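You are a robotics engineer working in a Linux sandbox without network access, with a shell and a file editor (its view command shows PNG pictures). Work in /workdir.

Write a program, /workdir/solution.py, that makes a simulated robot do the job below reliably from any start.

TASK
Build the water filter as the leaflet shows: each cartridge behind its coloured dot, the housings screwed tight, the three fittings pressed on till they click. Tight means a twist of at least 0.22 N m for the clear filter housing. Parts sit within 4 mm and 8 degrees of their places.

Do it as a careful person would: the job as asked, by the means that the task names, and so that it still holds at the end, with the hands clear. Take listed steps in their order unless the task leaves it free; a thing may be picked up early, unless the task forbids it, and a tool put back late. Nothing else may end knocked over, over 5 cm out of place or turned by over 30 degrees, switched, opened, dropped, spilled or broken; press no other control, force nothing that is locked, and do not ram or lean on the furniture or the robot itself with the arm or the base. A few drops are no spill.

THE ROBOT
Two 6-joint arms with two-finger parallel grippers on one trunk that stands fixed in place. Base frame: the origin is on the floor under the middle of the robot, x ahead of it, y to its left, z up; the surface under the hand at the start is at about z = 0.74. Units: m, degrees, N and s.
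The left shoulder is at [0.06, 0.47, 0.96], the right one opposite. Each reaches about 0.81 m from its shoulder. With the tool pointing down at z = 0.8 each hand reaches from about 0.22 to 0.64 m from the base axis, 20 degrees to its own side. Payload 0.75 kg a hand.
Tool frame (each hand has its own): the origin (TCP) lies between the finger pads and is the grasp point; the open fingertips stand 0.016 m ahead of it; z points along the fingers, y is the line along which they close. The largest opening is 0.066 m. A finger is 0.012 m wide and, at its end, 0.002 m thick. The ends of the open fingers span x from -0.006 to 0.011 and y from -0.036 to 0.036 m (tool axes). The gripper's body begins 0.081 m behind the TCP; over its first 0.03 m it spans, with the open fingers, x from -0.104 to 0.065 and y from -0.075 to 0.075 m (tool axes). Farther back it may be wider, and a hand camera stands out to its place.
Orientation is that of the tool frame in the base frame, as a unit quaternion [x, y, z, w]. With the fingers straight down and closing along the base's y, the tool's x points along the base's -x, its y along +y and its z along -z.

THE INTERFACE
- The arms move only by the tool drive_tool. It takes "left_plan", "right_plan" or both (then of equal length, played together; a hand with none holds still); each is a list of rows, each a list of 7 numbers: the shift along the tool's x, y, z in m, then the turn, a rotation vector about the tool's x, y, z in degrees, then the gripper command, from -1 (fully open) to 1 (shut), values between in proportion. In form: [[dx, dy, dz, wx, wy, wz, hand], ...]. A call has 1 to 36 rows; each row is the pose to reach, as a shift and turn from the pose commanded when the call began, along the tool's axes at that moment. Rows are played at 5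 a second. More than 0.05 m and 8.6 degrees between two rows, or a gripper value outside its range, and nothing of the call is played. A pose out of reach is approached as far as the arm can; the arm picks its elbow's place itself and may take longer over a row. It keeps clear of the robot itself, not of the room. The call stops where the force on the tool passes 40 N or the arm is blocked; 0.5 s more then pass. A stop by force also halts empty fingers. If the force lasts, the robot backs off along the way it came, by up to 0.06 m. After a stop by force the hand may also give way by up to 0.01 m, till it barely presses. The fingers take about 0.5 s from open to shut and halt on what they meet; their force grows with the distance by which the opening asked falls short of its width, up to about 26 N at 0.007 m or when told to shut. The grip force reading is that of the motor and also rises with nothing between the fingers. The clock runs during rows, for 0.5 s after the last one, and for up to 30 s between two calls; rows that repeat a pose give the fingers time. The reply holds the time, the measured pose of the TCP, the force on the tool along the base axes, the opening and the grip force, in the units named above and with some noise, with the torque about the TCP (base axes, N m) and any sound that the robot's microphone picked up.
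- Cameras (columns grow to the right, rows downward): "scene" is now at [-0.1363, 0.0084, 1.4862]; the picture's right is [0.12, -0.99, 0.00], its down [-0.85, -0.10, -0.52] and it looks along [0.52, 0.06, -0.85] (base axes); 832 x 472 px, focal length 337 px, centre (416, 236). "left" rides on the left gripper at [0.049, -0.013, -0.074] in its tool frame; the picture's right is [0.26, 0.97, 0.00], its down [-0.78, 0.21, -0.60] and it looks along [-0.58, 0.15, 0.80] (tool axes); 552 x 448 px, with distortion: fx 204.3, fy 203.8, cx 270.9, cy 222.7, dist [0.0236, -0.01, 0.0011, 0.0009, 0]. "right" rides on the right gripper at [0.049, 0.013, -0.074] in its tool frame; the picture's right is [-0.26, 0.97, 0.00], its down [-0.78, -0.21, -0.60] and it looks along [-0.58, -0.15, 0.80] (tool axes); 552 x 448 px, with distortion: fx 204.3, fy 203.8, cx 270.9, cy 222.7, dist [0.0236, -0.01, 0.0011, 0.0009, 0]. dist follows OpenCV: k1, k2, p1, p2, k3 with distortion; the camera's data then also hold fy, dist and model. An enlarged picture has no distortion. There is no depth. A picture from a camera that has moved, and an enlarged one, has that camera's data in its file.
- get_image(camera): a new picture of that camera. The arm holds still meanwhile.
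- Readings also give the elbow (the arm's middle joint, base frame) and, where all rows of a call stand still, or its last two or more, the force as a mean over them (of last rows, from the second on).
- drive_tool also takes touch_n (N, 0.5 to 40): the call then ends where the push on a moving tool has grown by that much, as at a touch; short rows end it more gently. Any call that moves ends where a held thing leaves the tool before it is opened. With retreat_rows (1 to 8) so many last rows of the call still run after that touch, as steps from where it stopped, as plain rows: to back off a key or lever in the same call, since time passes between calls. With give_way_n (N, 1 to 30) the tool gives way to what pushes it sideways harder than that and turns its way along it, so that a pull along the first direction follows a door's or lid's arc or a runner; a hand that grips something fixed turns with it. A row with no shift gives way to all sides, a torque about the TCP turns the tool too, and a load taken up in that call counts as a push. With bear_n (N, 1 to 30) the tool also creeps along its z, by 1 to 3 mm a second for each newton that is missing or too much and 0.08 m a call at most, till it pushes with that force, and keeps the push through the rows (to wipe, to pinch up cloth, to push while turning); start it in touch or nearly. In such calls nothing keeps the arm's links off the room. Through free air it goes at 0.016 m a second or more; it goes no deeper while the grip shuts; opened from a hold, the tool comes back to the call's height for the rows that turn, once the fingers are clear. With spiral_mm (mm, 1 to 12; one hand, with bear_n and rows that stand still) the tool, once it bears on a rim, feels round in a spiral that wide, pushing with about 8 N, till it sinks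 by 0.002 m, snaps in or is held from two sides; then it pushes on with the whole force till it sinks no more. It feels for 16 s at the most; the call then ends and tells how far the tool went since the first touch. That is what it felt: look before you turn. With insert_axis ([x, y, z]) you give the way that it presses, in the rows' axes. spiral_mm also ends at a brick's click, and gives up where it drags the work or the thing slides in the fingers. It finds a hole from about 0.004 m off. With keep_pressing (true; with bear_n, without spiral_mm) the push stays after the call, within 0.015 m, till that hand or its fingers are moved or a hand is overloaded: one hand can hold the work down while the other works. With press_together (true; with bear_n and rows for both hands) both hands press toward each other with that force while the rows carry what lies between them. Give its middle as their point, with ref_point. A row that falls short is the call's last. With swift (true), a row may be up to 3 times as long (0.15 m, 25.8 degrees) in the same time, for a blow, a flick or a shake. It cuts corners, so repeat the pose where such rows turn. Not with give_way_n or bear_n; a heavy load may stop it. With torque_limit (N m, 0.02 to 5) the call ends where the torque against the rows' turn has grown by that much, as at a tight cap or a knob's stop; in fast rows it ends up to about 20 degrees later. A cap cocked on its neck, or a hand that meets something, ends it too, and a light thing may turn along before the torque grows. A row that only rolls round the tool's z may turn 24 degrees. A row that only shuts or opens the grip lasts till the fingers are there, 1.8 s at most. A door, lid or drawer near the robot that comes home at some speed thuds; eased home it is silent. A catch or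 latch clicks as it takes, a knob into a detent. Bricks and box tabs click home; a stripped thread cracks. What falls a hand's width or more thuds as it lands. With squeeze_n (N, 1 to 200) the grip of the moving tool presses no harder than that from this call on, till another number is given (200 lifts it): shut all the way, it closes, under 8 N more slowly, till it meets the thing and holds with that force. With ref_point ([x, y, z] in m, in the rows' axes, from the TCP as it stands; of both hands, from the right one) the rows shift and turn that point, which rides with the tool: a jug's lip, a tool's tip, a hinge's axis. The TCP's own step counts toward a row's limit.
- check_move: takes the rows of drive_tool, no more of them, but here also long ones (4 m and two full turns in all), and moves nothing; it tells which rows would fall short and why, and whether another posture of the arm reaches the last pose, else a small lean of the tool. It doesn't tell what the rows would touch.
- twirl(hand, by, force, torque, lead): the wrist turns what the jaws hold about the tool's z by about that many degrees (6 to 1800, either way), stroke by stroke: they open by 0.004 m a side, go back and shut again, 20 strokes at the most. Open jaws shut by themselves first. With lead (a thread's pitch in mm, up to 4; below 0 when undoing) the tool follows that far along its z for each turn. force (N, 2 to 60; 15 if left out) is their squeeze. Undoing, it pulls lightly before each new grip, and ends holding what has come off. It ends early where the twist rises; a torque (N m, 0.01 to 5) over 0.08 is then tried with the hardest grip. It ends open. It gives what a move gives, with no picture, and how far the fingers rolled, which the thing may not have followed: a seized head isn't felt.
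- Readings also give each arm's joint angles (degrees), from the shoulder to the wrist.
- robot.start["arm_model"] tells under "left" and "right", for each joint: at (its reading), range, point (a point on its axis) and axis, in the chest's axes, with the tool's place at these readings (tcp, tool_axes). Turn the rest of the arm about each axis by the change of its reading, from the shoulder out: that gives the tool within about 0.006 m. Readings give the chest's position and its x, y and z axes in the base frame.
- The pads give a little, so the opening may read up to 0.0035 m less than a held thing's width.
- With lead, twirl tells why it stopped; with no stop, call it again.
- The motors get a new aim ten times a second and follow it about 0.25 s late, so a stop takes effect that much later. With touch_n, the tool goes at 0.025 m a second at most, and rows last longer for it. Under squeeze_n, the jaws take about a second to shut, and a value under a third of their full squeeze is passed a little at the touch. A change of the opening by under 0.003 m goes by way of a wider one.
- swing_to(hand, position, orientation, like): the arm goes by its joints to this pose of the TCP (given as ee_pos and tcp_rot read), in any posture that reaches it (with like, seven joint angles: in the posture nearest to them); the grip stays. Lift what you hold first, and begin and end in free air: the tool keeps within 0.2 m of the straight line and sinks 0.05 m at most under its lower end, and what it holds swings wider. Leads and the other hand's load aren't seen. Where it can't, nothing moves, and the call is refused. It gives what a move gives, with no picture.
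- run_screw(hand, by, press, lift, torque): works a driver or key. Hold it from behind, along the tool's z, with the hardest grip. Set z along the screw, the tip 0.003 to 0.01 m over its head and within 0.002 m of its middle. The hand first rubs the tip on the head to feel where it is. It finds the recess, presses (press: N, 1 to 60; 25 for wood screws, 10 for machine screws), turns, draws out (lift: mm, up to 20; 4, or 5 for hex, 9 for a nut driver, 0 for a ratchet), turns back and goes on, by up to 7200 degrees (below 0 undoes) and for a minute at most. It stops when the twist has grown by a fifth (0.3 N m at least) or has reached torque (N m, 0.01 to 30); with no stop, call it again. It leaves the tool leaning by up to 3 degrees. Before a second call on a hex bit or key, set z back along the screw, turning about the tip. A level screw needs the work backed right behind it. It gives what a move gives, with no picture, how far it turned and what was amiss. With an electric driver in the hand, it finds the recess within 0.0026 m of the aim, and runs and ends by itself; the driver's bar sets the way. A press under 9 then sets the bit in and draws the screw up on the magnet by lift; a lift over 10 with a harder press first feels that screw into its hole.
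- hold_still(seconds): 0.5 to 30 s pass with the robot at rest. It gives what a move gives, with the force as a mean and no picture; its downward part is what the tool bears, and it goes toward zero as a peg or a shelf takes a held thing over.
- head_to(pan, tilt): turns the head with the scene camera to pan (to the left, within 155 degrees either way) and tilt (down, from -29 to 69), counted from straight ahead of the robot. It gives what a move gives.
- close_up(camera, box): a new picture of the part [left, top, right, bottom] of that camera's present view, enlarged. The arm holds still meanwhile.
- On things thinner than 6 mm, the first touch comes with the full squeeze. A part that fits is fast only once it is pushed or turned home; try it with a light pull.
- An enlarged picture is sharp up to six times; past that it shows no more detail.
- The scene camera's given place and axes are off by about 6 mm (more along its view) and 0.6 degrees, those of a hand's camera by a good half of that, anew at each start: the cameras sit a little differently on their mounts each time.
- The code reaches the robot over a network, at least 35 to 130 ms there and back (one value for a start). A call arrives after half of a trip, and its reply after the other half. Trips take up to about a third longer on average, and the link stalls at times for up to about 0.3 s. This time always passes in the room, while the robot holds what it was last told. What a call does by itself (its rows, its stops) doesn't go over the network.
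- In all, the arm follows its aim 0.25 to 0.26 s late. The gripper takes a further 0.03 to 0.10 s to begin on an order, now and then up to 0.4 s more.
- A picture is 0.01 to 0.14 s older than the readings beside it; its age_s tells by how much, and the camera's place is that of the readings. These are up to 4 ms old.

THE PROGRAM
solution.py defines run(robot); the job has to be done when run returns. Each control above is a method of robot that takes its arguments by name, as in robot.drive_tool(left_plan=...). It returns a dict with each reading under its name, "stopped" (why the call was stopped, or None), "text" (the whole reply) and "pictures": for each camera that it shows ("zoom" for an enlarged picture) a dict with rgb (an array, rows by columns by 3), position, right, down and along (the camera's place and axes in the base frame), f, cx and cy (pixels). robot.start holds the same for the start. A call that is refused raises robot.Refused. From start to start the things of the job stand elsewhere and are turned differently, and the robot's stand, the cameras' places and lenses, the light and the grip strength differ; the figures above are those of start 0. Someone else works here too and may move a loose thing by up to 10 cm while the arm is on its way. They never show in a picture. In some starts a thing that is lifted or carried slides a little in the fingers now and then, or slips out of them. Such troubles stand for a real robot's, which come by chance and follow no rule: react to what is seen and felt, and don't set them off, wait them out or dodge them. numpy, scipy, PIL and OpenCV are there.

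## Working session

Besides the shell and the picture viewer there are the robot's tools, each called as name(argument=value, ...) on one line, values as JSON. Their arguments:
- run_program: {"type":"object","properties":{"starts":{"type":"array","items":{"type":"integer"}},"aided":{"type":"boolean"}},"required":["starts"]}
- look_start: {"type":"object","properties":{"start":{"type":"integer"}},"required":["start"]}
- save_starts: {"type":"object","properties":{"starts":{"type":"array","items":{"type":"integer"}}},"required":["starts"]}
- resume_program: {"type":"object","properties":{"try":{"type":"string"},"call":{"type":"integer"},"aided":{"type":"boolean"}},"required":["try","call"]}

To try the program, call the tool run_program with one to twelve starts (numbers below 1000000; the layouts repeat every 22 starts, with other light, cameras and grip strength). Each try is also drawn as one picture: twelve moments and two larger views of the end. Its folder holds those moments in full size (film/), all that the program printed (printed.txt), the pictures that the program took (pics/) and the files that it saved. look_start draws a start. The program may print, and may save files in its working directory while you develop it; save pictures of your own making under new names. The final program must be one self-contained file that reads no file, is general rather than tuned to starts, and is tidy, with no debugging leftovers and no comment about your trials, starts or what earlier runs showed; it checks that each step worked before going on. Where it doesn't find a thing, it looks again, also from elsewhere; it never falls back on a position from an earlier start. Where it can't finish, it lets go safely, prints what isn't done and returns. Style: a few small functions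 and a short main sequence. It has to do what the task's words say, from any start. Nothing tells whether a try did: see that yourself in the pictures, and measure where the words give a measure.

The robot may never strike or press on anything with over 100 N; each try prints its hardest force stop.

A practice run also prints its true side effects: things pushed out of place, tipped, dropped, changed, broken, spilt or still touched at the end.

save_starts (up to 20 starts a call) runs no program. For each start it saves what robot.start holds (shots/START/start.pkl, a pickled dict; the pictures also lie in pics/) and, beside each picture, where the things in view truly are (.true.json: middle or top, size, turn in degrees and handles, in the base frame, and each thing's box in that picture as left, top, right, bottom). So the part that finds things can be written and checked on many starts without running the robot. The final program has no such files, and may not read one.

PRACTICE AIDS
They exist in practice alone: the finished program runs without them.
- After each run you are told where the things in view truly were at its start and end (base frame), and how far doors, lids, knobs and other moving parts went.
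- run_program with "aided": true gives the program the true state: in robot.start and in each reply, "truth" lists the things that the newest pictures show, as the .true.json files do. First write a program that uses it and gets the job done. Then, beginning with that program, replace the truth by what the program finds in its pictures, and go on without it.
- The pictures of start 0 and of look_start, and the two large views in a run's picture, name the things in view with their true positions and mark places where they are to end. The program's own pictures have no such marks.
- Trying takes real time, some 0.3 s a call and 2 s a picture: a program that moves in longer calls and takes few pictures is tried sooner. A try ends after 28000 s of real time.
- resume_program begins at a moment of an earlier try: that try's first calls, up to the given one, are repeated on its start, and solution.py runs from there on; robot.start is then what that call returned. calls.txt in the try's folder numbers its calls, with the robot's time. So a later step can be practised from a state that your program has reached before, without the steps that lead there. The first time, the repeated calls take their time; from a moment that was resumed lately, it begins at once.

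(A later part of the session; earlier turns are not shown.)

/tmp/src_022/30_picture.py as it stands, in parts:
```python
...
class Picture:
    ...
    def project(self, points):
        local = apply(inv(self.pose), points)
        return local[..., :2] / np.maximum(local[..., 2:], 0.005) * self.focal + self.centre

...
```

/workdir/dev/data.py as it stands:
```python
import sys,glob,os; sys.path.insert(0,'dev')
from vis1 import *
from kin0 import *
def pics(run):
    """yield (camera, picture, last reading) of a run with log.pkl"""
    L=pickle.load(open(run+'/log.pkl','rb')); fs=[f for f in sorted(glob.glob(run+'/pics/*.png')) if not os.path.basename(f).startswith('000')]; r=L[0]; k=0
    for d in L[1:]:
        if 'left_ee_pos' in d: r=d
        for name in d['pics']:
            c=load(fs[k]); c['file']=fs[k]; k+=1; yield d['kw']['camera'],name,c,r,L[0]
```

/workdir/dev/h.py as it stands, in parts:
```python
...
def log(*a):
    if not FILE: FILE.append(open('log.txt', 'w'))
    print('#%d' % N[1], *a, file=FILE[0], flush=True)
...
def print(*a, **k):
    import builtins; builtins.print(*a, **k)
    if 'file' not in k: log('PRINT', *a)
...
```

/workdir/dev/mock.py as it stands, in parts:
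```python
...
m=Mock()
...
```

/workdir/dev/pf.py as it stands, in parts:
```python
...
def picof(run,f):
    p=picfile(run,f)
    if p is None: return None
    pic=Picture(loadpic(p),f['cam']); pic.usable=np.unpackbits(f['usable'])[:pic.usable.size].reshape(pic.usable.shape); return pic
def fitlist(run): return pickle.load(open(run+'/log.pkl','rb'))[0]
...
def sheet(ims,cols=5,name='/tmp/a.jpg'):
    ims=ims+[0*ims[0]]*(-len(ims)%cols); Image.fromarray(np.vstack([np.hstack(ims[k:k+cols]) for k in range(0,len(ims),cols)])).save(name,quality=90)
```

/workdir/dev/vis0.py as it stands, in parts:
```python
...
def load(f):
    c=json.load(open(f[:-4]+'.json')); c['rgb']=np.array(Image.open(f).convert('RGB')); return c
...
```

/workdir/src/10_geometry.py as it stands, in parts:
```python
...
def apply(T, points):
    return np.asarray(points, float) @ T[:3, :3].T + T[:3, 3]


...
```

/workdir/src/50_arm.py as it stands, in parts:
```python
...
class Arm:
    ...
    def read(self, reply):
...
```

```bash
cd /workdir; ls runs; for s in 7 2; do echo == $s; grep -nE "STEP|PLAN|bear|sunk|PRINT|sits|truth|drive_tool" runs/022_start$s/log.txt | head -70 | cut -c1-230; done
```

```text
001_start0
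003_start0
004_start1
005_start0
006_start0
007_start0
007_start1
007_start12
007_start15
007_start7
007_start8
008_start7
009_start7
010_start7
011_start7
012_start7
013_start7
014_start7
015_start7
016_start7
017_start7
018_start22
018_start23
018_start24
018_start25
018_start26
018_start27
018_start28
018_start29
018_start30
018_start31
018_start32
018_start39
019_start49
019_start54
020_start7
021_start7
022_start2
022_start7
023_start11
023_start16
023_start17
023_start3
023_start5
023_start9
== 7
10:#44 STEP 0 install ring real 69 s
43:#60 PLAN ring direct left [ 25. 190. 120.] [245.9 124.8 740. ] pick cost 2.3 of 5.8
54:#83   bear 3 foot in base [22.   0.6 47.7]
55:#84     drive_tool ['the left tool went since the first touch: [-0.0003, 0.0008, -0.0061]', 'stopped in row 6 (left hand): sank C=M']
56:#84   sunk [22.5  1.  33.4] [-1.4  2.1  0.4] 0.0568
63:#94   bear 3 foot in base [22.3  0.  49.1]
64:#95     drive_tool ['the left tool went since the first touch: [-0.004, 0.0042, -0.0071]', 'stopped in row 6 (left hand): sank C=M']
65:#95   sunk [19.   4.5 32.6] [-1.5  0.6  2. ] 0.0568
69:#100 PRINT setback: the ring has slipped
72:#104 PRINT setback: the ring has slipped
75:#108 PRINT setback: the ring has slipped
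76:#111     drive_tool ["left hand out of reach, : row 13 (row 13: the arm would meet the robot's body; short by 0.008 m and 0.0 degrees)"]
79:#113     drive_tool ["left hand out of reach, : row 1 (row 1: the arm would meet the robot's body; short by 0.01 m and 2.0 degrees)"]
80:#114     drive_tool ["left hand out of reach, : row 1 (row 1: the arm would meet the robot's body; short by 0.011 m and 2.0 degrees)"]
81:#115     drive_tool ["left hand out of reach, : row 1 (row 1: the arm would meet the robot's body; short by 0.011 m and 2.0 degrees)"]
82:#116     drive_tool ["left hand out of reach, : row 1 (row 1: the arm would meet the robot's body; short by 0.011 m and 2.0 degrees)"]
83:#117     drive_tool ["left hand out of reach, : row 1 (row 1: the arm would meet the robot's body; short by 0.011 m and 2.0 degrees)"]
84:#118     drive_tool ["left hand out of reach, : row 1 (row 1: the arm would meet the robot's body; short by 0.01 m and 2.0 degrees)"]
85:#119     drive_tool ["left hand out of reach, : row 1 (row 1: the arm would meet the robot's body; short by 0.011 m and 2.0 degrees)"]
86:#119 PRINT setback: the hand does not get where it should
93:#126 PLAN ring direct left [ 25. 180. 130.] [266.2 264.9 740. ] pick cost 2.6 of 6.0
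104:#151   bear 3 foot in base [22.1 -1.2 47.7]
105:#152     drive_tool ['the left tool went since the first touch: [-0.0002, 0.0014, -0.0122]', 'stopped in row 6 (left hand): sank C=M']
106:#152   sunk [22.2 -0.  28.9] [-0.8  1.2  1.4] 0.0565
109:#156   sits [-0.  -0.1 -0.3  0.1  0.4 -0. ]
110:#157   truth [('water', 0.439, 0.004, 0.767, -87.0, 0), ('orang', 0.461, 0.004, 0.771, 138.0, 0)]
111:#157 STEP 1 install ring real 424 s
112:#161 PLAN ring direct left [  0. 330. 340.] [270.4 145.7 740. ] pick cost 1.9 of 3.9
123:#187   bear 3 foot in base [21.4 82.  47.7]
124:#188     drive_tool ['the left tool went since the first touch: [0.0007, 0.0005, -0.0122]', 'stopped in row 6 (left hand): sank C=M']
125:#188   sunk [22.2 82.6 28.9] [-1.4  1.4  2.1] 0.056
128:#192   sits [ 0.3  0.2 -0.  -0.2  0.5 -0. ]
129:#193   truth [('water', 0.439, 0.004, 0.767, -87.0, 0), ('orang', 0.461, 0.004, 0.771, 138.0, 0), ('orang', 0.457, 0.087, 0.771, -176.0, 0)]
130:#193 STEP 2 install ring real 533 s
131:#197 PLAN ring direct left [ 35. 340. 310.] [358.  238.8 740. ] pick cost 4.1 of 9.0
137:#214 PRINT setback: it found no way there; nothing moved
138:#216 PRINT setback: it found no way there; nothing moved
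140:#223   bear 2 foot in base [-121.6  197.3    4.4]
141:#224   sunk [-120.7  197.5    1.4] [-6.9  6.6 12.7] 0.0568
142:#230 PLAN ring direct left [ 35.  50. 240.] [307.4 192.9 740. ] pick cost 2.6 of 7.5
153:#253   bear 3 foot in base [ 21.5 -82.8  46.9]
154:#254     drive_tool ['the left tool went since the first touch: [-0.0027, 0.0036, -0.0002]']
155:#254   sunk [ 19.9 -80.   28.4] [-2.6  1.6 10.6] 0.0562
158:#258   sits [-0.6 -1.  -0.6  0.2 -0.4  0. ]
159:#259   truth [('water', 0.437, 0.006, 0.767, -87.0, 0), ('orang', 0.463, -0.076, 0.771, -122.0, 0), ('orang', 0.459, 0.006, 0.771, 137.0, 0), ('orang', 0.456, 0.089, 0.771, -176.0, 0)]
161:#259 STEP 3 install black cartridge real 787 s
162:#263 PLAN black cartridge direct left [ 20.  40. 270.] [374.1 169.1 740. ] pick cost 0.5 of 2.2
173:#286   bear 6 foot in base [23.  -0.4 61.4]
174:#287     drive_tool ['the left tool went since the first touch: [0.0007, -0.0011, -0.0086]', 'stopped in row 6 (left hand): sank C=M']
175:#287   sunk [24.5 -2.3 44.7] [-2.1  2.1  0.4] 0.0336
178:#291   sits [-1.8 -1.5 -0.6  0.6 -0.7  0. ]
179:#292   truth [('water', 0.437, 0.006, 0.767, -87.0, 0), ('black', 0.459, 0.006, 0.834, -16.0, 0)]
180:#292 STEP 4 install white cartridge real 853 s
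181:#296 PLAN white cartridge direct left [  0. 320. 350.] [443.2 184.6 740. ] pick cost 0.2 of 0.9
192:#317   bear 6 foot in base [21.8 83.6 58. ]
193:#318     drive_tool ['the left tool went since the first touch: [-0.0012, 0.0017, -0.0014]']
194:#318   sunk [23.5 81.9 44.3] [ 0.7 -1.1  4.6] 0.033
197:#322   sits [-0.4  0.3  2.7 -0.5 -0.6 -0. ]
198:#323   truth [('water', 0.437, 0.006, 0.767, -87.0, 0), ('white', 0.455, 0.09, 0.834, -129.0, 0)]
199:#323 STEP 5 install green cartridge real 929 s
200:#327 PLAN green cartridge direct left [ 30.  60. 240.] [434.2 277.5 740. ] pick cost 0.6 of 4.6
211:#356   bear 6 foot in base [ 23.9 -83.8  59.1]
212:#357     drive_tool ['the left tool went since the first touch: [-0.0028, 0.0022, -0.0117]', 'stopped in row 6 (left hand): sank C=M']
213:#357   sunk [ 24.3 -89.   44.5] [ 1.2 -1.5  3.4] 0.0338
216:#361   sits [ 1.   2.2  1.1  2.6 -1.3  0. ]
217:#362   truth [('water', 0.437, 0.006, 0.767, -87.0, 0), ('green', 0.463, -0.077, 0.834, 4.0, 0)]
218:#362 STEP 6 install end piece real 1021 s
219:#366 PLAN end piece direct left [ 25. 200. 110.] [250.2  45.5 740. ] pick cost 1.5 of 5.5
232:#393   bear 6 foot in base [ 21.2   1.1 150. ]
233:#394     drive_tool ['the left tool went since the first touch: [0.0007, -0.0013, -0.0007]']
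== 2
10:#44 STEP 0 install ring real 68 s
45:#60 PLAN ring direct left [ 30. 230.  80.] [368.5  90.4 740. ] pick cost 2.0 of 6.2
56:#85   bear 3 foot in base [21.3  0.5 45. ]
57:#86     drive_tool ['the left tool went since the first touch: [-0.0021, 0.0027, -0.0003]']
58:#86   sunk [20.7  1.8 28.9] [ 6.4 -3.8  3.4] 0.0559
61:#90   sits [ 0.9  0.7 -0.5 -0.2  0.3 -0. ]
62:#91   truth [('water', 0.528, 0.026, 0.767, -90.0, 0), ('orang', 0.55, 0.026, 0.771, 166.0, 0)]
63:#91 STEP 1 install ring real 243 s
65:#95 PLAN ring direct left [ 15.  50. 270.] [400.9 173.1 740. ] pick cost 1.7 of 4.8
76:#118   bear 3 foot in base [21.9 83.5 45.8]
77:#119     drive_tool ['the left tool went since the first touch: [-0.0003, -0.0008, 0.0]']
78:#119   sunk [21.  82.5 28.2] [-1.6  2.9 10. ] 0.056
81:#123   sits [ 0.4  0.5 -0.4  0.1 -0.4 -0. ]
82:#124   truth [('water', 0.527, 0.026, 0.767, -90.0, 0), ('orang', 0.549, 0.108, 0.771, 17.0, 0), ('orang', 0.549, 0.026, 0.771, 166.0, 0)]
83:#124 STEP 2 install ring real 349 s
85:#128 PLAN ring direct left [ 45.  70. 230.] [359.5 263.2 740. ] pick cost 2.6 of 10.9
96:#152   bear 3 foot in base [ 21.8 -81.9  45.5]
97:#153     drive_tool ['the left tool went since the first touch: [-0.0011, 0.0016, -0.0002]']
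98:#153   sunk [ 20.7 -81.5  27.9] [ 4.1 -4.5  3.5] 0.0566
101:#157   sits [-1.2 -0.4 -0.5  0.1 -0.2  0. ]
102:#158   truth [('water', 0.526, 0.027, 0.767, -90.0, 0), ('orang', 0.548, -0.055, 0.771, 31.0, 0), ('orang', 0.548, 0.109, 0.771, 17.0, 0), ('orang', 0.547, 0.028, 0.771, 166.0, 0)]
104:#158 STEP 3 install black cartridge real 487 s
106:#162 PLAN black cartridge direct left [ 30.  50. 270.] [456.2 289.  740. ] pick cost 0.6 of 3.2
117:#184   bear 6 foot in base [22.3 -0.1 61.4]
118:#185     drive_tool ['the left tool went since the first touch: [-0.0007, 0.0002, -0.0009]']
119:#185   sunk [22.4 -0.8 42.9] [-1.3  1.8  4.5] 0.0332
122:#189   sits [-0.9 -0.9 -0.7  0.1 -0.2 -0. ]
123:#190   truth [('water', 0.526, 0.027, 0.767, -90.0, 0), ('black', 0.547, 0.027, 0.834, -5.0, 0)]
124:#190 STEP 4 install white cartridge real 610 s
126:#194 PLAN white cartridge direct left [ 25. 350. 330.] [583.5 212.7 740. ] pick cost 0.5 of 2.3
137:#214   bear 6 foot in base [22.6 82.3 59.7]
138:#215     drive_tool ['the left tool went since the first touch: [0.0007, -0.0009, -0.0082]', 'stopped in row 6 (left hand): sank C=M']
139:#215   sunk [24.7 81.9 45.1] [-1.8  2.1  4. ] 0.0332
142:#219   sits [-0.4  1.1  0.6  0.1 -1.2 -0. ]
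143:#220   truth [('water', 0.526, 0.027, 0.767, -90.0, 0), ('white', 0.548, 0.11, 0.834, 61.0, 0)]
144:#220 STEP 5 install green cartridge real 708 s
146:#224 PLAN green cartridge direct left [ 45. 300.  10.] [686.1 270.8 740. ] pick cost 1.1 of 9.1
157:#249   bear 6 foot in base [ 22.  -82.9  58.4]
158:#250     drive_tool ['the left tool went since the first touch: [0.0001, 0.0004, -0.0005]']
159:#250   sunk [ 23.1 -84.1  43.9] [ 0.1 -0.3  4.7] 0.0333
162:#254   sits [ 0.1  0.6 -0.1 -1.  -0.4 -0. ]
163:#255   truth [('water', 0.526, 0.027, 0.767, -90.0, 0), ('green', 0.547, -0.056, 0.834, 76.0, 0)]
164:#255 STEP 6 install end piece real 839 s
166:#259 PLAN end piece direct left [ 30. 260.  60.] [514.6 192.7 740. ] pick cost 1.6 of 6.5
179:#282   bear 6 foot in base [ 21.7   0.4 148.9]
180:#283     drive_tool ['the left tool went since the first touch: [0.0008, -0.0005, -0.001]']
181:#283   sunk [ 23.7  -1.6 138.4] [-0.9  1.6  7.2] 0.0266
184:#287   sits [-0.3 -2.5 -1.2  1.2  0.3 -0. ]
185:#288   truth [('water', 0.526, 0.027, 0.767, -90.0, 0), ('blue ', 0.548, 0.027, 0.884, -66.0, 0)]
186:#288 STEP 7 install end piece real 925 s
188:#292 PLAN end piece direct left [ 20. 340. 340.] [565.8 286.2 740. ] pick cost 1.2 of 5.0
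201:#316   bear 6 foot in base [ 21.2  83.9 148.2]
202:#317     drive_tool ['the left tool went since the first touch: [-0.0031, 0.0015, -0.0001]']
203:#317   sunk [ 19.5  84.2 137.4] [0.4 1.  5.4] 0.0269
206:#321 PRINT setback: the end piece does not sit right
208:#326 PLAN end piece direct left [ 25.   0. 320.] [540.7 106.9 873. ] pick cost 2.7 of 6.6
212:#337 PRINT setback: the end piece is not in the fingers
214:#342 PLAN end piece direct left [ 25. 330. 350.] [547.1 106.  875.8] pick cost 2.8 of 6.8
218:#352 PRINT setback: the end piece is not in the fingers
220:#357 PLAN end piece direct left [ 25. 330. 350.] [548.5 107.1 876.4] pick cost 2.6 of 6.6
223:#361 PRINT setback: the end piece is not where it was
229:#366 PLAN end piece direct left [ 40. 290. 350.] [434.7 -11.6 740. ] pick cost 6.0 of 11.0
242:#393   bear 6 foot in base [ 21.5  82.6 148.2]
243:#394   sunk [15.6 81.3 66. ] [-0.1 -0.2  1.1] 0.0267
246:#398 PRINT setback: the end piece does not sit right
252:#403 PLAN end piece direct left [ 20. 340. 340.] [542.  104.6 806. ] pick cost 4.3 of 8.1
256:#409 PRINT setback: the end piece is not where it was
288:#448 PLAN housing RELAY [334.  177.1 740. ] right [ 40.  90. 340.] [ 522.7 -169.5  740. ] pick cost 0.6 of 6.2
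295:#463   bear 2 foot in base [-191.7  151.4    6.4]
296:#464   sunk [-191.   151.9    1.6] [-1.5 -3.   4.3] 0.0542
```

```bash
cd /workdir; diff /tmp/src_022/80_handle.py src/80_handle.py | head -150; cat dev/ins.py
```

```text
7a8
> LEAN, SLANT = radians(10), 4.5
18c19
<     target = bench.station_costs(parts[0], goal[:3, 3], seat.clearance + 0.02)
---
>     target = bench.station_costs(parts[0], goal[:3, 3], seat.clearance + 0.02, seat.lean)
47c48
<                 moves.append(Move(cost + cost_after(pose, stop), grasp, part, Seat(part.shape, None, spot, yaw_of(pose), 0, 0, 0)))
---
>                 moves.append(Move(cost + cost_after(pose, stop), grasp, part, Seat(part.shape, None, spot, yaw_of(pose))))
68a70,71
>     aside = grasp.azimuth - AZIMUTHS[steps_of(yaw_of(part.pose()))]
>     back = way_back(tool_pose(0, grasp.azimuth, grasp.tilt), shape)
71c74
<         return raised(grasp_poses(part.foot(), shape, [grasp.azimuth], [grasp.tilt])[0, 0], height)
---
>         return grasp_poses(part.foot() + back * height, shape, [yaw_of(part.pose()) + aside], [grasp.tilt])[0, 0]
77,78c80,81
<         if not bench.look_for(arm.camera, part, deviations(2, 2 * bool(shape.tubes)) * UPRIGHT):
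<             part.forget()
---
>         if not bench.look_for(arm.camera, part, shape.leeway((2, 2, 0), 0, 6), shape.leeway((6, 6, 0), 0, 10)):
>             bench.refute(part)
80c83
<         arm.lower(above(height), PINCH, tolerance)
---
>         arm.lower(above(height), PINCH, tolerance, back)
84c87
<     nudge = deviations(np.array([1.5, 1.5, 0.3]), np.array([0.7, 0.7, 3 * bool(shape.tubes)]))
---
>     nudge = shape.leeway((1.5, 1.5, 0.3), 0.7, 3)
91c94
< def check_hold(bench, part):
---
> def check_hold(bench, part, picture=None):
93,94c96,97
<     arm, slide = part.carrier, deviations(1, np.array([1.5, 1.5, 1.5 * bool(part.shape.tubes)]))
<     if arm.width < part.shape.grip_width - 0.006 or not bench.look_for(arm.camera, part, slide, 4 * slide):
---
>     arm, slide = part.carrier, part.shape.leeway((1, 1, 1), 1.5, 1.5)
>     if arm.width < part.shape.grip_width - 0.006 or not bench.look_for(arm.camera, part, slide, 4 * slide, 8 * slide, picture=picture):
97a101,110
> def look_at_seat(bench, part, seat, scope):
>     """In one picture, see the held part and what lies within the scope's points."""
>     camera = part.carrier.camera
>     picture = camera.picture(np.vstack([apply(part.pose(), part.shape.hull), scope]))
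>     check_hold(bench, part, picture)
>     if seat.host is not bench.base:
>         bench.look_for(camera, seat.host, seat.host.shape.leeway((0.2, 0.2, 0), 0.3, 0), picture=picture)
>     return bench.look_for(camera, bench.base, *BASE_SHIFTS, picture=picture)
> 
> 
99,100c112,115
<     """Bring the held part over its seat and press it in; tells whether it went home."""
<     arm, local = part.carrier, frame(seat.at, UP * yaw)
---
>     """Bring the held part over its seat and press it in; tells whether it went home.
>     A part that leans comes in at a slant, so that its low side hooks over the seat first."""
>     arm, local, dip = part.carrier, frame(seat.at, UP * yaw), seat.shape.radius * seat.lean
>     back = UP - SLANT * seat.lean * np.cross((seat.host.pose() @ local @ inv(part.local()))[:3, 1], UP)
103c118,119
<         return raised(seat.host.pose() @ local, height) @ inv(part.local())
---
>         level = frame(back * (height - seat.entry) + UP * seat.entry) @ seat.host.pose() @ local
>         return level @ frame(rotvec=-seat.lean * part.local()[1, :3]) @ inv(part.local())
105,109c121,122
<     def look_at_seat():
<         bench.base.loosen(deviations(0.4, 0.15) * UPRIGHT)
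<         for thing in dict.fromkeys([seat.host, bench.base]):
<             bench.look(arm.camera, thing)
<         check_hold(bench, part)
---
>     def home():
>         return abs(part.pose() - seat.host.pose() @ local)[2, 3] < 0.0035
112c125,126
<     look_at_seat()
---
>     if not look_at_seat(bench, part, seat, apply(bench.base.pose(), BASE.hull)):
>         raise Setback("the filter base is not where it was")
116,124c130,140
<     arm.lower(above(seat.entry + 0.009), part.local()[:3, 3])
<     look_at_seat()
<     arm.lower(above(seat.entry + 0.004), part.local()[:3, 3], 0.001)
<     clicked = arm.bear(seat.force, spiral_mm=4)
<     bench.base.loosen(deviations(1, 0.5) * UPRIGHT)
<     short = (part.pose() - seat.host.pose() @ local)[2, 3]
<     if seat.shape.name in STUBS and not clicked and short < 0.005:
<         clicked = arm.bear(2 * seat.force)
<     return clicked if seat.shape.name in STUBS else short < max(0.3 * seat.entry, 0.002)
---
>     arm.lower(above(seat.entry + dip + 0.009), part.local()[:3, 3], back=unit(back))
>     look_at_seat(bench, part, seat, apply(seat.host.pose() @ local, part.shape.hull))
>     arm.lower(above(seat.entry + dip + 0.004), part.local()[:3, 3], 0.001, unit(back))
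>     if seat.lean:
>         arm.follow([above(seat.entry - dip - 0.002)], 0.004)
>     if seat.shape.name in STUBS:
>         return arm.bear(seat.force, spiral_mm=4) or home() and arm.bear(2 * seat.force)
>     arm.bear(3, 10)
>     if not home():
>         arm.bear(seat.force, spiral_mm=4)
>     return home()
130c146
<     arm.lift(min(part.shape.height - part.shape.grip_height, 0.03) + 0.02, 0.008)
---
>     arm.lift(part.shape.height - part.shape.grip_height + 0.02, 0.008, way_back(arm.pose(), part.shape))
141c157
<     part.put(frame((*foot[:2], TABLE), UP * yaw), deviations(3, 4 * bool(part.shape.tubes)) * UPRIGHT)
---
>     part.put(frame((*foot[:2], TABLE), UP * yaw), part.shape.leeway((3, 3, 0), 0, 4))
150,153c166,175
<     bench.look(arm.camera, bench.base)
<     seen = bench.look_for(arm.camera, part, deviations(1.5, np.array([1.5, 1.5, 3 * bool(part.shape.tubes)])))
<     miss = difference(part.local(), frame(seat.at, UP * yaw))
<     if not seen or norm(miss[:3]) > 0.003 or norm(miss[3:]) > radians(6):
---
>     place, play = frame(seat.at, UP * yaw), part.shape.leeway((0.7, 0.7, 1), 1, 6)
>     part.put(place, 0 * play, seat.host)
>     bench.look_for(arm.camera, bench.base, 2 * BASE_SHIFTS[0], BASE_SHIFTS[1])
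>     if not bench.look_for(arm.camera, part, play, 4 * play):
>         bench.park()
>         if not bench.look(bench.head, part):
>             part.forget()
>             raise Setback(f"the {part.shape.name} is not on its seat")
>     miss = difference(part.local(), place)
>     if norm(miss[:3]) > 0.004 or norm(miss[3:]) > radians(6):
155c177
<     part.put(frame(seat.at, UP * (yaw + miss[5])), deviations(0.5, 0.4) * FIXED_YAW, seat.host)
---
>     part.put(place, part.shape.leeway((0.4, 0.4, 0.4), 0.4, 0), seat.host)
# compact insertion statistics from logs
import sys,re
for d in sys.argv[1:]:
    out=[];cur=''
    for l in open(d+'/log.txt'):
        l=l.rstrip(); n=l.split()[0] if l else ''
        v=lambda s:' '.join('%g'%float(x) for x in re.findall(r'-?\d+\.?\d*(?:e-?\d+)?',s))
        if ' PLAN ' in l:
            out.append(cur); m=re.search(r'PLAN (.*?) (direct|RELAY.*?\]) (\w+) \[(.*?)\]',l); cur='%s %s%s %s %s'%(n,m[1][:5],'' if m[2]=='direct' else '>',m[3][0],v(m[4]))
        elif ' bear ' in l and 'foot' in l: cur+=' |at '+v(l.split('base')[1]); seen=True
        elif 'first touch' in l and ' |at' in cur: cur+=' went '+' '.join('%g'%round(float(x)*1000,1) for x in re.search(r'touch: \[(.*?)\]',l)[1].split(','))+(' snap' if 'snap' in l else '')+('' if 'sank' in l else ' NOSINK')
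        elif ' sunk ' in l: cur+=' to '+v(l.split('[')[1].split(']')[0])
        elif ' sits ' in l: cur+=' sits '+v(l.split('[')[1])
        elif 'PRINT' in l: cur+=' !!'+l.split('PRINT')[1].replace(' setback: the','')
    print(d); print('\n'.join(out[1:]+[cur]))
```

```bash
cd /workdir; cat dev/pf.py; cat dev/lib.py; cat dev/t9.py; ls dev; grep -n "fit0[01][0-9]\|fit02" runs/023_start16/log.txt | head -30 | cut -c1-150
```

```text
exec(open('dev/sv.py').read())
INDEX={}
def picfile(run,f):
    if run not in INDEX: INDEX[run]=[(int(os.path.basename(j).split('_')[0]),j[:-5]+'.png',json.load(open(j))) for j in glob.glob(run+'/pics/*_zoom.json')]
    c=[(abs(n-f['call']),p) for n,p,d in INDEX[run] if abs(d['f']-f['f'])<.06 and abs(d['cx']-f['c'][0])<.06 and abs(d['cy']-f['c'][1])<.06]
    return min(c)[1] if c else None
def picof(run,f):
    p=picfile(run,f)
    if p is None: return None
    pic=Picture(loadpic(p),f['cam']); pic.usable=np.unpackbits(f['usable'])[:pic.usable.size].reshape(pic.usable.shape); return pic
def fitlist(run): return pickle.load(open(run+'/log.pkl','rb'))[0]
def fits(pattern,name,keep=lambda f:True,most=999):
    L=[(run,f) for run in sorted(glob.glob(pattern)) for f in fitlist(run) if name in f['name'] and keep(f)]
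    L=[(picof(run,f),f) for run,f in L[::len(L)//most+1]]; return [v for v in L if v[0]]
def crop(pic,sh,T,size=330):
    im=draw(pic,visible_edges(pic,sh,[]),T,None,2); px=(pic.project(apply(T,sh.hull))*2).clip(0,np.array(im.shape[1::-1])); c=(px.min(0)+px.max(0))/2; w=np.ptp(px,axis=0).max()*1.1
    return cv2.resize(cv2.getRectSubPix(im,(int(w),int(w)),tuple(c.tolist())),(size,size),interpolation=cv2.INTER_AREA)
def sheet(ims,cols=5,name='/tmp/a.jpg'):
    ims=ims+[0*ims[0]]*(-len(ims)%cols); Image.fromarray(np.vstack([np.hstack(ims[k:k+cols]) for k in range(0,len(ims),cols)])).save(name,quality=90)
import glob,sys,pickle,json,os,time
sys.path.insert(0,'/workdir/dev')
exec(''.join(open(f).read() for f in sorted(glob.glob('/workdir/src/*.py'))))
from PIL import Image
import data as D
from kin0 import Kin,J as JJ
np.set_printoptions(precision=2,suppress=True,linewidth=170)
def draw(pic,model,pose,name,sc=1.5):
    px,n,c,_=linearise(pic,model,pose,np.eye(6)[:,:1]); im=pic.rgb.copy(); im[pic.usable==0]*=0.7; im[pic.usable==0,2]+=40
    im=cv2.resize(im.clip(0,255).astype(np.uint8),None,fx=sc,fy=sc,interpolation=cv2.INTER_CUBIC)
    if len(px):
      o,s=pic.nearest_edges(px,n,c,2)
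      for p,oo,ss in zip(px,o,s): cv2.circle(im,tuple(((p+.5)*sc).astype(int)),1,(0,220,0) if abs(oo)<1 and ss>.3 else (255,0,255),-1)
    if name: Image.fromarray(im).save(name)
    return im
def undist(c):
    if 'dist' not in c: return c
    K=np.array([[c['f'],0,c['cx']],[0,c['fy'],c['cy']],[0,0,1]]); K2=K.copy(); K2[1,1]=c['f']
    return dict(c,rgb=cv2.undistort(c['rgb'],K,np.array(c['dist'],float),None,K2))
src=open('dev/t5.py').read(); exec(src[:src.index('def scene_views')])
def tune(make,p,pattern,steps=(.4,.2,.1)):
    name=make(p).name; V=[v for v in fits(pattern,name) if v[1]['camera']!='scene' and v[1]['q']>.15][-24:]; p=np.array(p,float)
    def merit(p):
        sh=make(p); return np.mean([refine(pic,visible_edges(pic,sh,[]),f['pose'],f['spread'],np.zeros(6),(3,2,2)).quality for pic,f in V])
    best=first=merit(p)
    for st in steps:
        for k in range(len(p)):
            for s in (st,-st):
                moved=False
                while True:
                    r=p.copy(); r[k]+=s; m=merit(r)
                    if m<=best+1e-3: break
                    p,best,moved=r,m,True
                if moved: break
    print(name,len(V),p,'%.3f -> %.3f'%(first,best),flush=True)
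if __name__=='__main__':
  P='runs/0[12][90]*'
  if sys.argv[1]=='a':
    tune(ring,[28.9,24,.6,.6],P,(.1,.05)); tune(knob,[12.4,17.7,10.2,20.1],P); tune(cap,[14,9.7,11.9,12],P); tune(elbow,[10.3,28,8.5,21.8,6.8,21.5,5.8],P)
  else:
    tune(housing,[27.7,122,24.8,28.5,17.3],P); tune(cart,[17.3,94,16.3,95.3,5.7,4.2,100],P); tune(spout,[15,19.5,9.5,24.3,4,3,122,12,132,27,136,40,135.5,50,132.5,111,56,102],P,(1,.4))
an1.py
ba1.py
ba2.py
ba3.py
data.py
e1.py
e10.py
e11.py
e2.py
e3.py
e4.py
e5.py
e6.py
e7.py
e8.py
e9.py
ed.py
err.pkl
err.py
err2.py
fing.py
h.py
h_old.py
ins.py
kin0.py
leaf.py
lib.py
m.py
mock.py
mocks.sh
mounts.pkl
none.py
pf.py
src_old
sv.py
t1.py
t10.py
t11.py
t2.py
t3.py
t4.py
t5.py
t6.py
t7.py
t8.py
t9.py
vis0.py
vis1.py
watch.py
xlib.py
```

```bash
cd /workdir; cat > /tmp/v1.py <<'E'
exec(open('dev/pf.py').read())
ims=[]
for run in sorted(glob.glob('runs/023*'))+['runs/022_start7','runs/022_start2']:
    F=[f for f in fitlist(run) if f['name']=='base' and f['camera']!='scene']
    def h(f): return norm(f['cam'][:3,3]-apply(f['pose'],(.022,0,.043)))
    F=[f for f in F if h(f)<0.125 and f['q']>.2][:1]
    for f in F:
        pic=picof(run,f); print(run,f['n'],f['f'],h(f),f['q'],pic.rgb.shape)
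        px=pic.project(apply(f['pose'],np.array([(.022,0,.04)])))[0]; w=pic.focal/h(f)*0.085
        ims.append(cv2.resize(cv2.getRectSubPix(pic.rgb.astype(np.uint8),(int(w),int(w*.8)),tuple(px.tolist())),(500,400),interpolation=cv2.INTER_CUBIC))
sheet(ims,4)
E
python3 /tmp/v1.py
```

```text
runs/023_start11 22 538.6 0.11771888293665432 0.28362649338735507 (449, 552, 3)
runs/023_start16 16 590.0 0.11425347133611889 0.3426781111948241 (449, 552, 3)
runs/023_start17 16 587.2 0.11411413507581888 0.2629939109783992 (449, 552, 3)
runs/023_start3 16 629.3 0.12460087029936924 0.27544019925155816 (449, 552, 3)
runs/023_start5 26 535.2 0.12064632010673987 0.41868637281129645 (449, 552, 3)
runs/023_start9 20 639.9 0.11910662817467589 0.2538742940045295 (449, 552, 3)
runs/022_start7 15 198.2 0.11398810580911306 0.26907603439297095 (449, 552, 3)
runs/022_start2 15 198.2 0.10817458737730679 0.3026361091594274 (449, 552, 3)
```

View /tmp/a.jpg

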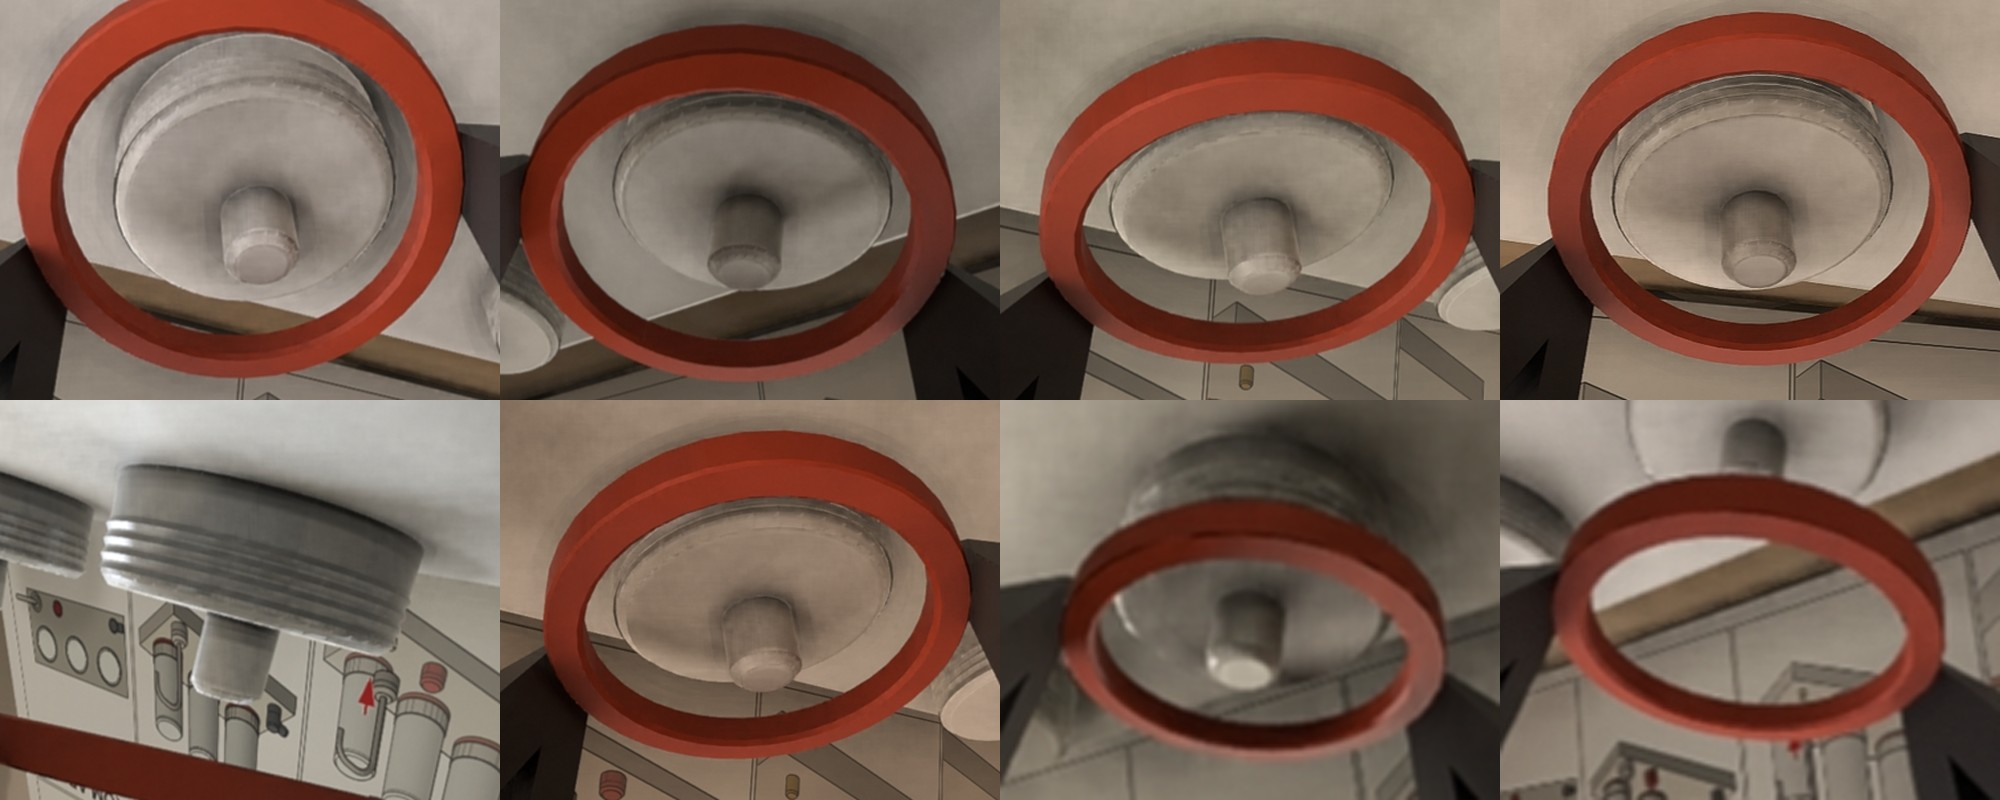

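```bash
cd /workdir; for s in 3 17; do grep -E -A2 "bear 3 foot" runs/023_start$s/log.txt | cut -c1-170 | head -24; echo; done; grep -h -B3 "met something" runs/023_start*/log.txt | cut -c1-200 | head -50
```

```text
#79   bear 3 foot in base [25.2  3.1 38.9]
#80   sunk [25.5  3.3 39. ] [-5.3 -3.2  1.6] 0.0569
#80   bear 3 foot in base [25.5  3.3 39. ]
#81     drive_tool ['the right tool went since the first touch: [-0.0053, -0.0055, -0.0079]', 'stopped in row 6 (right hand): sank C=M']
#81   sunk [20.8 -1.4 31. ] [-0.3 -0.1  4.5] 0.0567
--
#112   bear 3 foot in base [28.9 86.3 42.7]
#113   sunk [29.2 86.8 42.8] [-0.5 -0.8  5. ] 0.056
#113   bear 3 foot in base [29.2 86.8 42.8]
#114     drive_tool ['the right tool went since the first touch: [-0.0056, 0.0038, -0.0003]']
#114   sunk [23.3 90.3 42.5] [ 0.3  0.5 -0.8] 0.056
--
#125   bear 3 foot in base [28.3 88.  42.4]
#126   sunk [28.7 88.5 42.3] [-3.2 -2.6  5.1] 0.056
#126   bear 3 foot in base [28.7 88.5 42.3]
#127     drive_tool ['the right tool went since the first touch: [-0.0037, 0.0104, -0.0002]']
#127   sunk [24.5 99.  42.1] [-4.6 -3.2  4.5] 0.056
--
#138   bear 3 foot in base [29.6 87.1 42.4]
#139   sunk [29.8 87.5 42.6] [-0.6 -1.1  4.6] 0.056
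#139   bear 3 foot in base [29.8 87.5 42.6]
#140     drive_tool ['the right tool went since the first touch: [0.0027, 0.0002, -0.0003]']
#140   sunk [32.6 88.2 42.6] [-4.2 -3.   8.6] 0.056
--

#80   bear 3 foot in base [24.5  3.  40. ]
#81   sunk [25.   3.5 40.6] [-4.5 -2.6  1.1] 0.056
#81   bear 3 foot in base [25.   3.5 40.6]
#82     drive_tool ['the right tool went since the first touch: [-0.0051, -0.0039, -0.0089]', 'stopped in row 6 (right hand): sank C=M']
#82   sunk [20.4 -0.5 31.3] [ 0.4 -0.2  1.1] 0.056
--
#112   bear 3 foot in base [29.2 87.3 44.1]
#113   sunk [29.5 87.7 44.2] [-5.5 -3.8  4. ] 0.0559
#113   bear 3 foot in base [29.5 87.7 44.2]
#114     drive_tool ['right hand out of reach, : row 5, 6 (row 5: joint 2 at its end (1 is at the shoulder); short by 0.0 m and 0.0 degrees)', 'the right tool went since 
#114   sunk [26.6 90.4 43.6] [-5.4 -3.6  4.1] 0.0559
--
#126   bear 3 foot in base [28.6 88.  44.1]
#127   sunk [28.9 88.3 44.1] [-1.  -0.9  4.5] 0.0559
#127   bear 3 foot in base [28.9 88.3 44.1]
#128     drive_tool ['the right tool went since the first touch: [-0.0005, -0.0078, -0.0002]']
#128   sunk [28.3 80.5 43.9] [-2.6 -1.   7.2] 0.0559
--
#189   bear 3 foot in base [30.2 88.8 47.8]
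#190   sunk [30.2 88.9 47.7] [-0.3 -0.1  5.9] 0.0565
#190   bear 3 foot in base [30.2 88.9 47.7]
#191     drive_tool ['the right tool went since the first touch: [0.0032, 0.0035, -0.0029]']
#191   sunk [33.5 92.2 44.7] [-0.3 -1.5  4.7] 0.0565
--

#190   fit41 right ring BAD q0.08 n307 chi4.1 [ 1.3  0.4 -3.1 -1.1 -3.8 -0.2]
#190   fit42 right ring OK q0.32 n294 chi2.0 [  0.3   0.1   0.3  -7.  -10.    0.1]
#191     drive_tool ['stopped in row 6 (right hand): the force on the tool passed its limit at 48 N (the readings are from after the stop) C=M']
#191 PRINT setback: the hand met something on its way down
#195   fit43 right ring OK q0.39 n288 chi0.6 [ 0.5 -0.4  0.1 -0.  -0.3 -0. ]
#196     drive_tool ['stopped in row 3 (right hand): the force on the tool passed its limit at 40 N (the readings are from after the stop) C=M']
#196 PRINT setback: the hand met something on its way down
--
#122   fit28 left ring BAD q0.16 n341 chi1.8 [ 3.6 -4.5  0.9 -6.5 -4.2  0.3]
#122   fit29 left ring OK q0.26 n318 chi1.6 [-7.7 10.6 -1.2  7.3  7.2 -1.1]
#123     drive_tool ['stopped in row 5 (left hand): the force on the tool passed its limit at 40 N (the readings are from after the stop) C=M']
#123 PRINT setback: the hand met something on its way down
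--
#296 PRINT setback: the ring does not go home
#301   fit73 left ring OK q0.21 n326 chi1.7 [-1.6  0.3  0.7 -0.  -1.1  0.3]
#305     drive_tool ['stopped in row 1 (left hand): the force on the tool passed its limit at 40 N (the readings are from after the stop) C=M']
#305 PRINT setback: the hand met something on its way down
--
#432     drive_tool ["right hand out of reach, : row 1 (row 1: the arm can't take that pose from this posture; short by 0.004 m and 2.0 degrees)"]
#433     drive_tool ["right hand out of reach, : row 1 (row 1: the arm can't take that pose from this posture; short by 0.004 m and 2.0 degrees)"]
#436     drive_tool ['stopped in row 2 (right hand): the force on the tool passed its limit at 42 N (the readings are from after the stop) C=M']
#436 PRINT setback: the hand met something on its way down
--
#387     drive_tool ['the right wrist leant on something, up to 43 N', 'hardest press of base, trunk or arm so far: 43 N']
#388     drive_tool ['the right wrist leant on something, up to 43 N', 'hardest press of base, trunk or arm so far: 43 N']
#389     drive_tool ['hardest press of base, trunk or arm so far: 43 N', 'stopped in row 10 (right hand): the force on the tool passed its limit at 40 N (the readings are from after the stop) C=M']
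#389 PRINT setback: the hand met something on its way down
--
#518     drive_tool ['hardest press of base, trunk or arm so far: 43 N']
#519     drive_tool ['hardest press of base, trunk or arm so far: 43 N']
#520     drive_tool ['hardest press of base, trunk or arm so far: 43 N', 'stopped in row 1 (right hand): the force on the tool passed its limit at 41 N (the readings are from after the stop) C=M']
#520 PRINT setback: the hand met something on its way down
--
#683     drive_tool ['hardest press of base, trunk or arm so far: 43 N']
#684     drive_tool ['hardest press of base, trunk or arm so far: 43 N']
#685     drive_tool ['hardest press of base, trunk or arm so far: 43 N', 'stopped in row 1 (right hand): the force on the tool passed its limit at 40 N (the readings are from after the stop) C=M']
#685 PRINT setback: the hand met something on its way down
```

```bash
cd /workdir; cat > /tmp/v2.py <<'E'
import pickle,glob,numpy as np
np.set_printoptions(precision=2,suppress=True,linewidth=170)
for run in sorted(glob.glob('runs/02[23]*')):
    M=[m for m in pickle.load(open(run+'/log.pkl','rb'))[1] if m['tol']<.0015][:30]
    print(run,[m['n'] for m in M], np.sqrt((np.array([m['miss'] for m in M])**2).mean(0))*1000)
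E
python3 /tmp/v2.py; cat dev/ed.py; cat dev/watch.py dev/none.py; cat dev/mock.py | head -70
```

```text
runs/022_start2 [1, 5, 2, 2, 1, 4, 1, 4, 2, 1, 1, 5, 2, 1, 2, 2, 3, 2, 2, 4, 1, 3, 1, 1] [0.57 0.58 1.34]
runs/022_start7 [4, 1, 2, 3, 4, 2, 6, 5, 1, 4, 2, 4, 1, 3, 3, 7, 2, 5, 3, 5, 1, 1, 5, 1, 1, 4, 1, 4, 1, 4] [0.64 0.55 1.08]
runs/023_start11 [3, 1, 2, 6, 3, 4] [0.7  0.57 0.7 ]
runs/023_start16 [2, 2, 7, 4, 6, 5, 3, 2, 2, 5, 2, 1, 2, 2, 4] [0.57 0.59 0.88]
runs/023_start17 [2, 2, 1, 2, 5, 2, 5, 3, 2, 1, 5, 2, 5, 2, 2, 3, 2, 3, 1, 3, 4, 3, 1, 2, 2, 2, 2, 1, 2, 2] [0.59 0.49 0.83]
runs/023_start3 [1, 2, 2, 2, 4, 4, 4, 1, 4, 1, 2, 3, 4, 2, 2, 3, 4, 2, 1, 4, 2, 5] [0.49 0.59 0.56]
runs/023_start5 [6, 3, 6, 2, 1, 3, 1, 1, 1, 4, 2, 6, 4, 3, 5, 4, 3, 3, 2, 2, 3, 5, 7, 3, 2, 5, 3, 3] [0.57 0.53 0.92]
runs/023_start9 [3, 4, 2, 1, 2, 4, 4, 4, 1, 6, 4, 3, 6, 4, 1, 3, 2, 1, 4, 2, 3] [0.52 0.66 0.97]
def sub(f,a,b):
    f=__import__('glob').glob('/workdir/src/%s*.py'%f)[0] if f.isdigit() else f
    s=open(f).read(); assert s.count(a)==1,(f,a,s.count(a)); open(f,'w').write(s.replace(a,b))
def between(f,a,b,new):
    f=__import__('glob').glob('/workdir/src/%s*.py'%f)[0] if f.isdigit() else f
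    s=open(f).read(); i=s.index(a); j=s.index(b,i) if b else len(s); open(f,'w').write(s[:i]+new+s[j:])
WATCH = True

# smoke test of solution.py on a kinematic stand-in: python3 dev/mock.py START
import pickle,json,sys,os,copy
G={}; exec(compile(open('/workdir/solution.py').read(),'solution.py','exec'),G); globals().update({k:v for k,v in G.items() if not k.startswith('__')})
st=int(sys.argv[1]); os.makedirs('/tmp/mock%d'%st,exist_ok=True); os.chdir('/tmp/mock%d'%st)
class Mock:
    class Refused(Exception): pass
    def __init__(s):
        s.start=pickle.load(open(f'/workdir/shots/{st}/start.pkl','rb')); s.things=json.load(open(f'/workdir/shots/{st}/pics/000_scene.true.json'))['things']
        s.r={k:v for k,v in s.start.items()}; s.r['text']=''; s.T={h:frame(s.r[h+'_ee_pos'],Rotation.from_quat(s.r[h+'_tcp_rot']).as_rotvec()) for h in('left','right')}; s.held=0.03
    def out(s):
        for h,T in s.T.items(): s.r[h+'_ee_pos']=T[:3,3].tolist(); s.r[h+'_tcp_rot']=Rotation.from_matrix(T[:3,:3]).as_quat().tolist()
        return dict(s.r)
    def drive_tool(s,**k):
        json.dumps(k)
        for h in s.T:
            rows=k.get(h+'_plan')
            if rows:
                assert len(rows)<=36; P=[np.eye(4)]+[frame(r[:3],np.radians(r[3:6])) for r in rows]
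                for a,b in zip(P,P[1:]): d=difference(b,a); assert norm(d[:3])<.05 and norm(d[3:])<.15,d
                s.T[h]=s.T[h]@P[-1]; s.r[h+'_gripper_width']=max((1-rows[-1][6])*.033,s.held)
        return s.out()
    def swing_to(s,hand,position,orientation,like): s.T[hand]=frame(position,Rotation.from_quat(orientation).as_rotvec()); s.r[hand+'_joint angles']=like; return s.out()
    def close_up(s,camera,box): return {'text':'','pictures':{'zoom':s.start['pictures'][camera]}}
    def __getattr__(s,n): return lambda **k:(json.dumps(k),s.out())[1]
m=Mock()
def fakefit(picture,model,pose,spread):
    linearise(picture,model,pose,spread); f=Fit(pose,np.zeros(6),np.eye(6)*.1,.5,.5); G.get('LAST',{})['f']=f,spread; return f
G['fit']=fakefit; G['draw']=lambda *a:None

_pick=pick
def pick(b,part,g): m.held=part.shape.grip_width-.001; return _pick(b,part,g)
G['pick']=pick
def truth_parts(T):
    for t in T:
        for sh in EASIEST_FIRST+[BASE]:
            if sh.name in t['name']:
                yaw=radians(t['yaw']+{ELBOW:180,BASE:90}.get(sh,0)); off={'elbow':.0077,'spout':.0225}.get(sh.name,0)
                yield sh,frame((t['centre'][0]-off*np.cos(yaw),t['centre'][1]-off*np.sin(yaw),TABLE),UP*yaw)
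import glob
f=glob.glob(f'/workdir/runs/018_start{st+22}/truth.pkl'); TP=list(truth_parts(pickle.load(open(f[0],'rb')) if f else m.things))
def fb(b):
    for sh,T in TP:
        t=b.base if sh is BASE else [p for p in b.parts if p.shape is sh and p.anchor is None][0]; t.put(T,deviations(1,1))
    b.origin=b.base.pose(); b.dots=np.eye(3)*9
G['find_base']=fb; G['survey']=lambda *a:None; G['read_base']=lambda *a:True
_bear=Arm.bear
def bear(a,force,*r,**k):
    _bear(a,force,*r,**k); h=G['LAST']['b'].held(a); dz=(G['LAST'].get('z') or TABLE)-h[0].pose()[2,3] if h else -.004
    m.T[a.side]=raised(m.T[a.side],dz); a.read(m.out()); a.command=a.reading; return True
Arm.bear=bear
_insert=insert
def insert(b,p,seat,yaw): G['LAST']['z']=seat_pose(seat)[2,3]; r=_insert(b,p,seat,yaw); G['LAST']['z']=None; return r
G['insert']=insert
G['stroke']=lambda arm,axis,angle:(0.1,True)
if len(sys.argv)>2: Bench.look=lambda *a:True; G['save_state']=lambda b:None
run(m)
```

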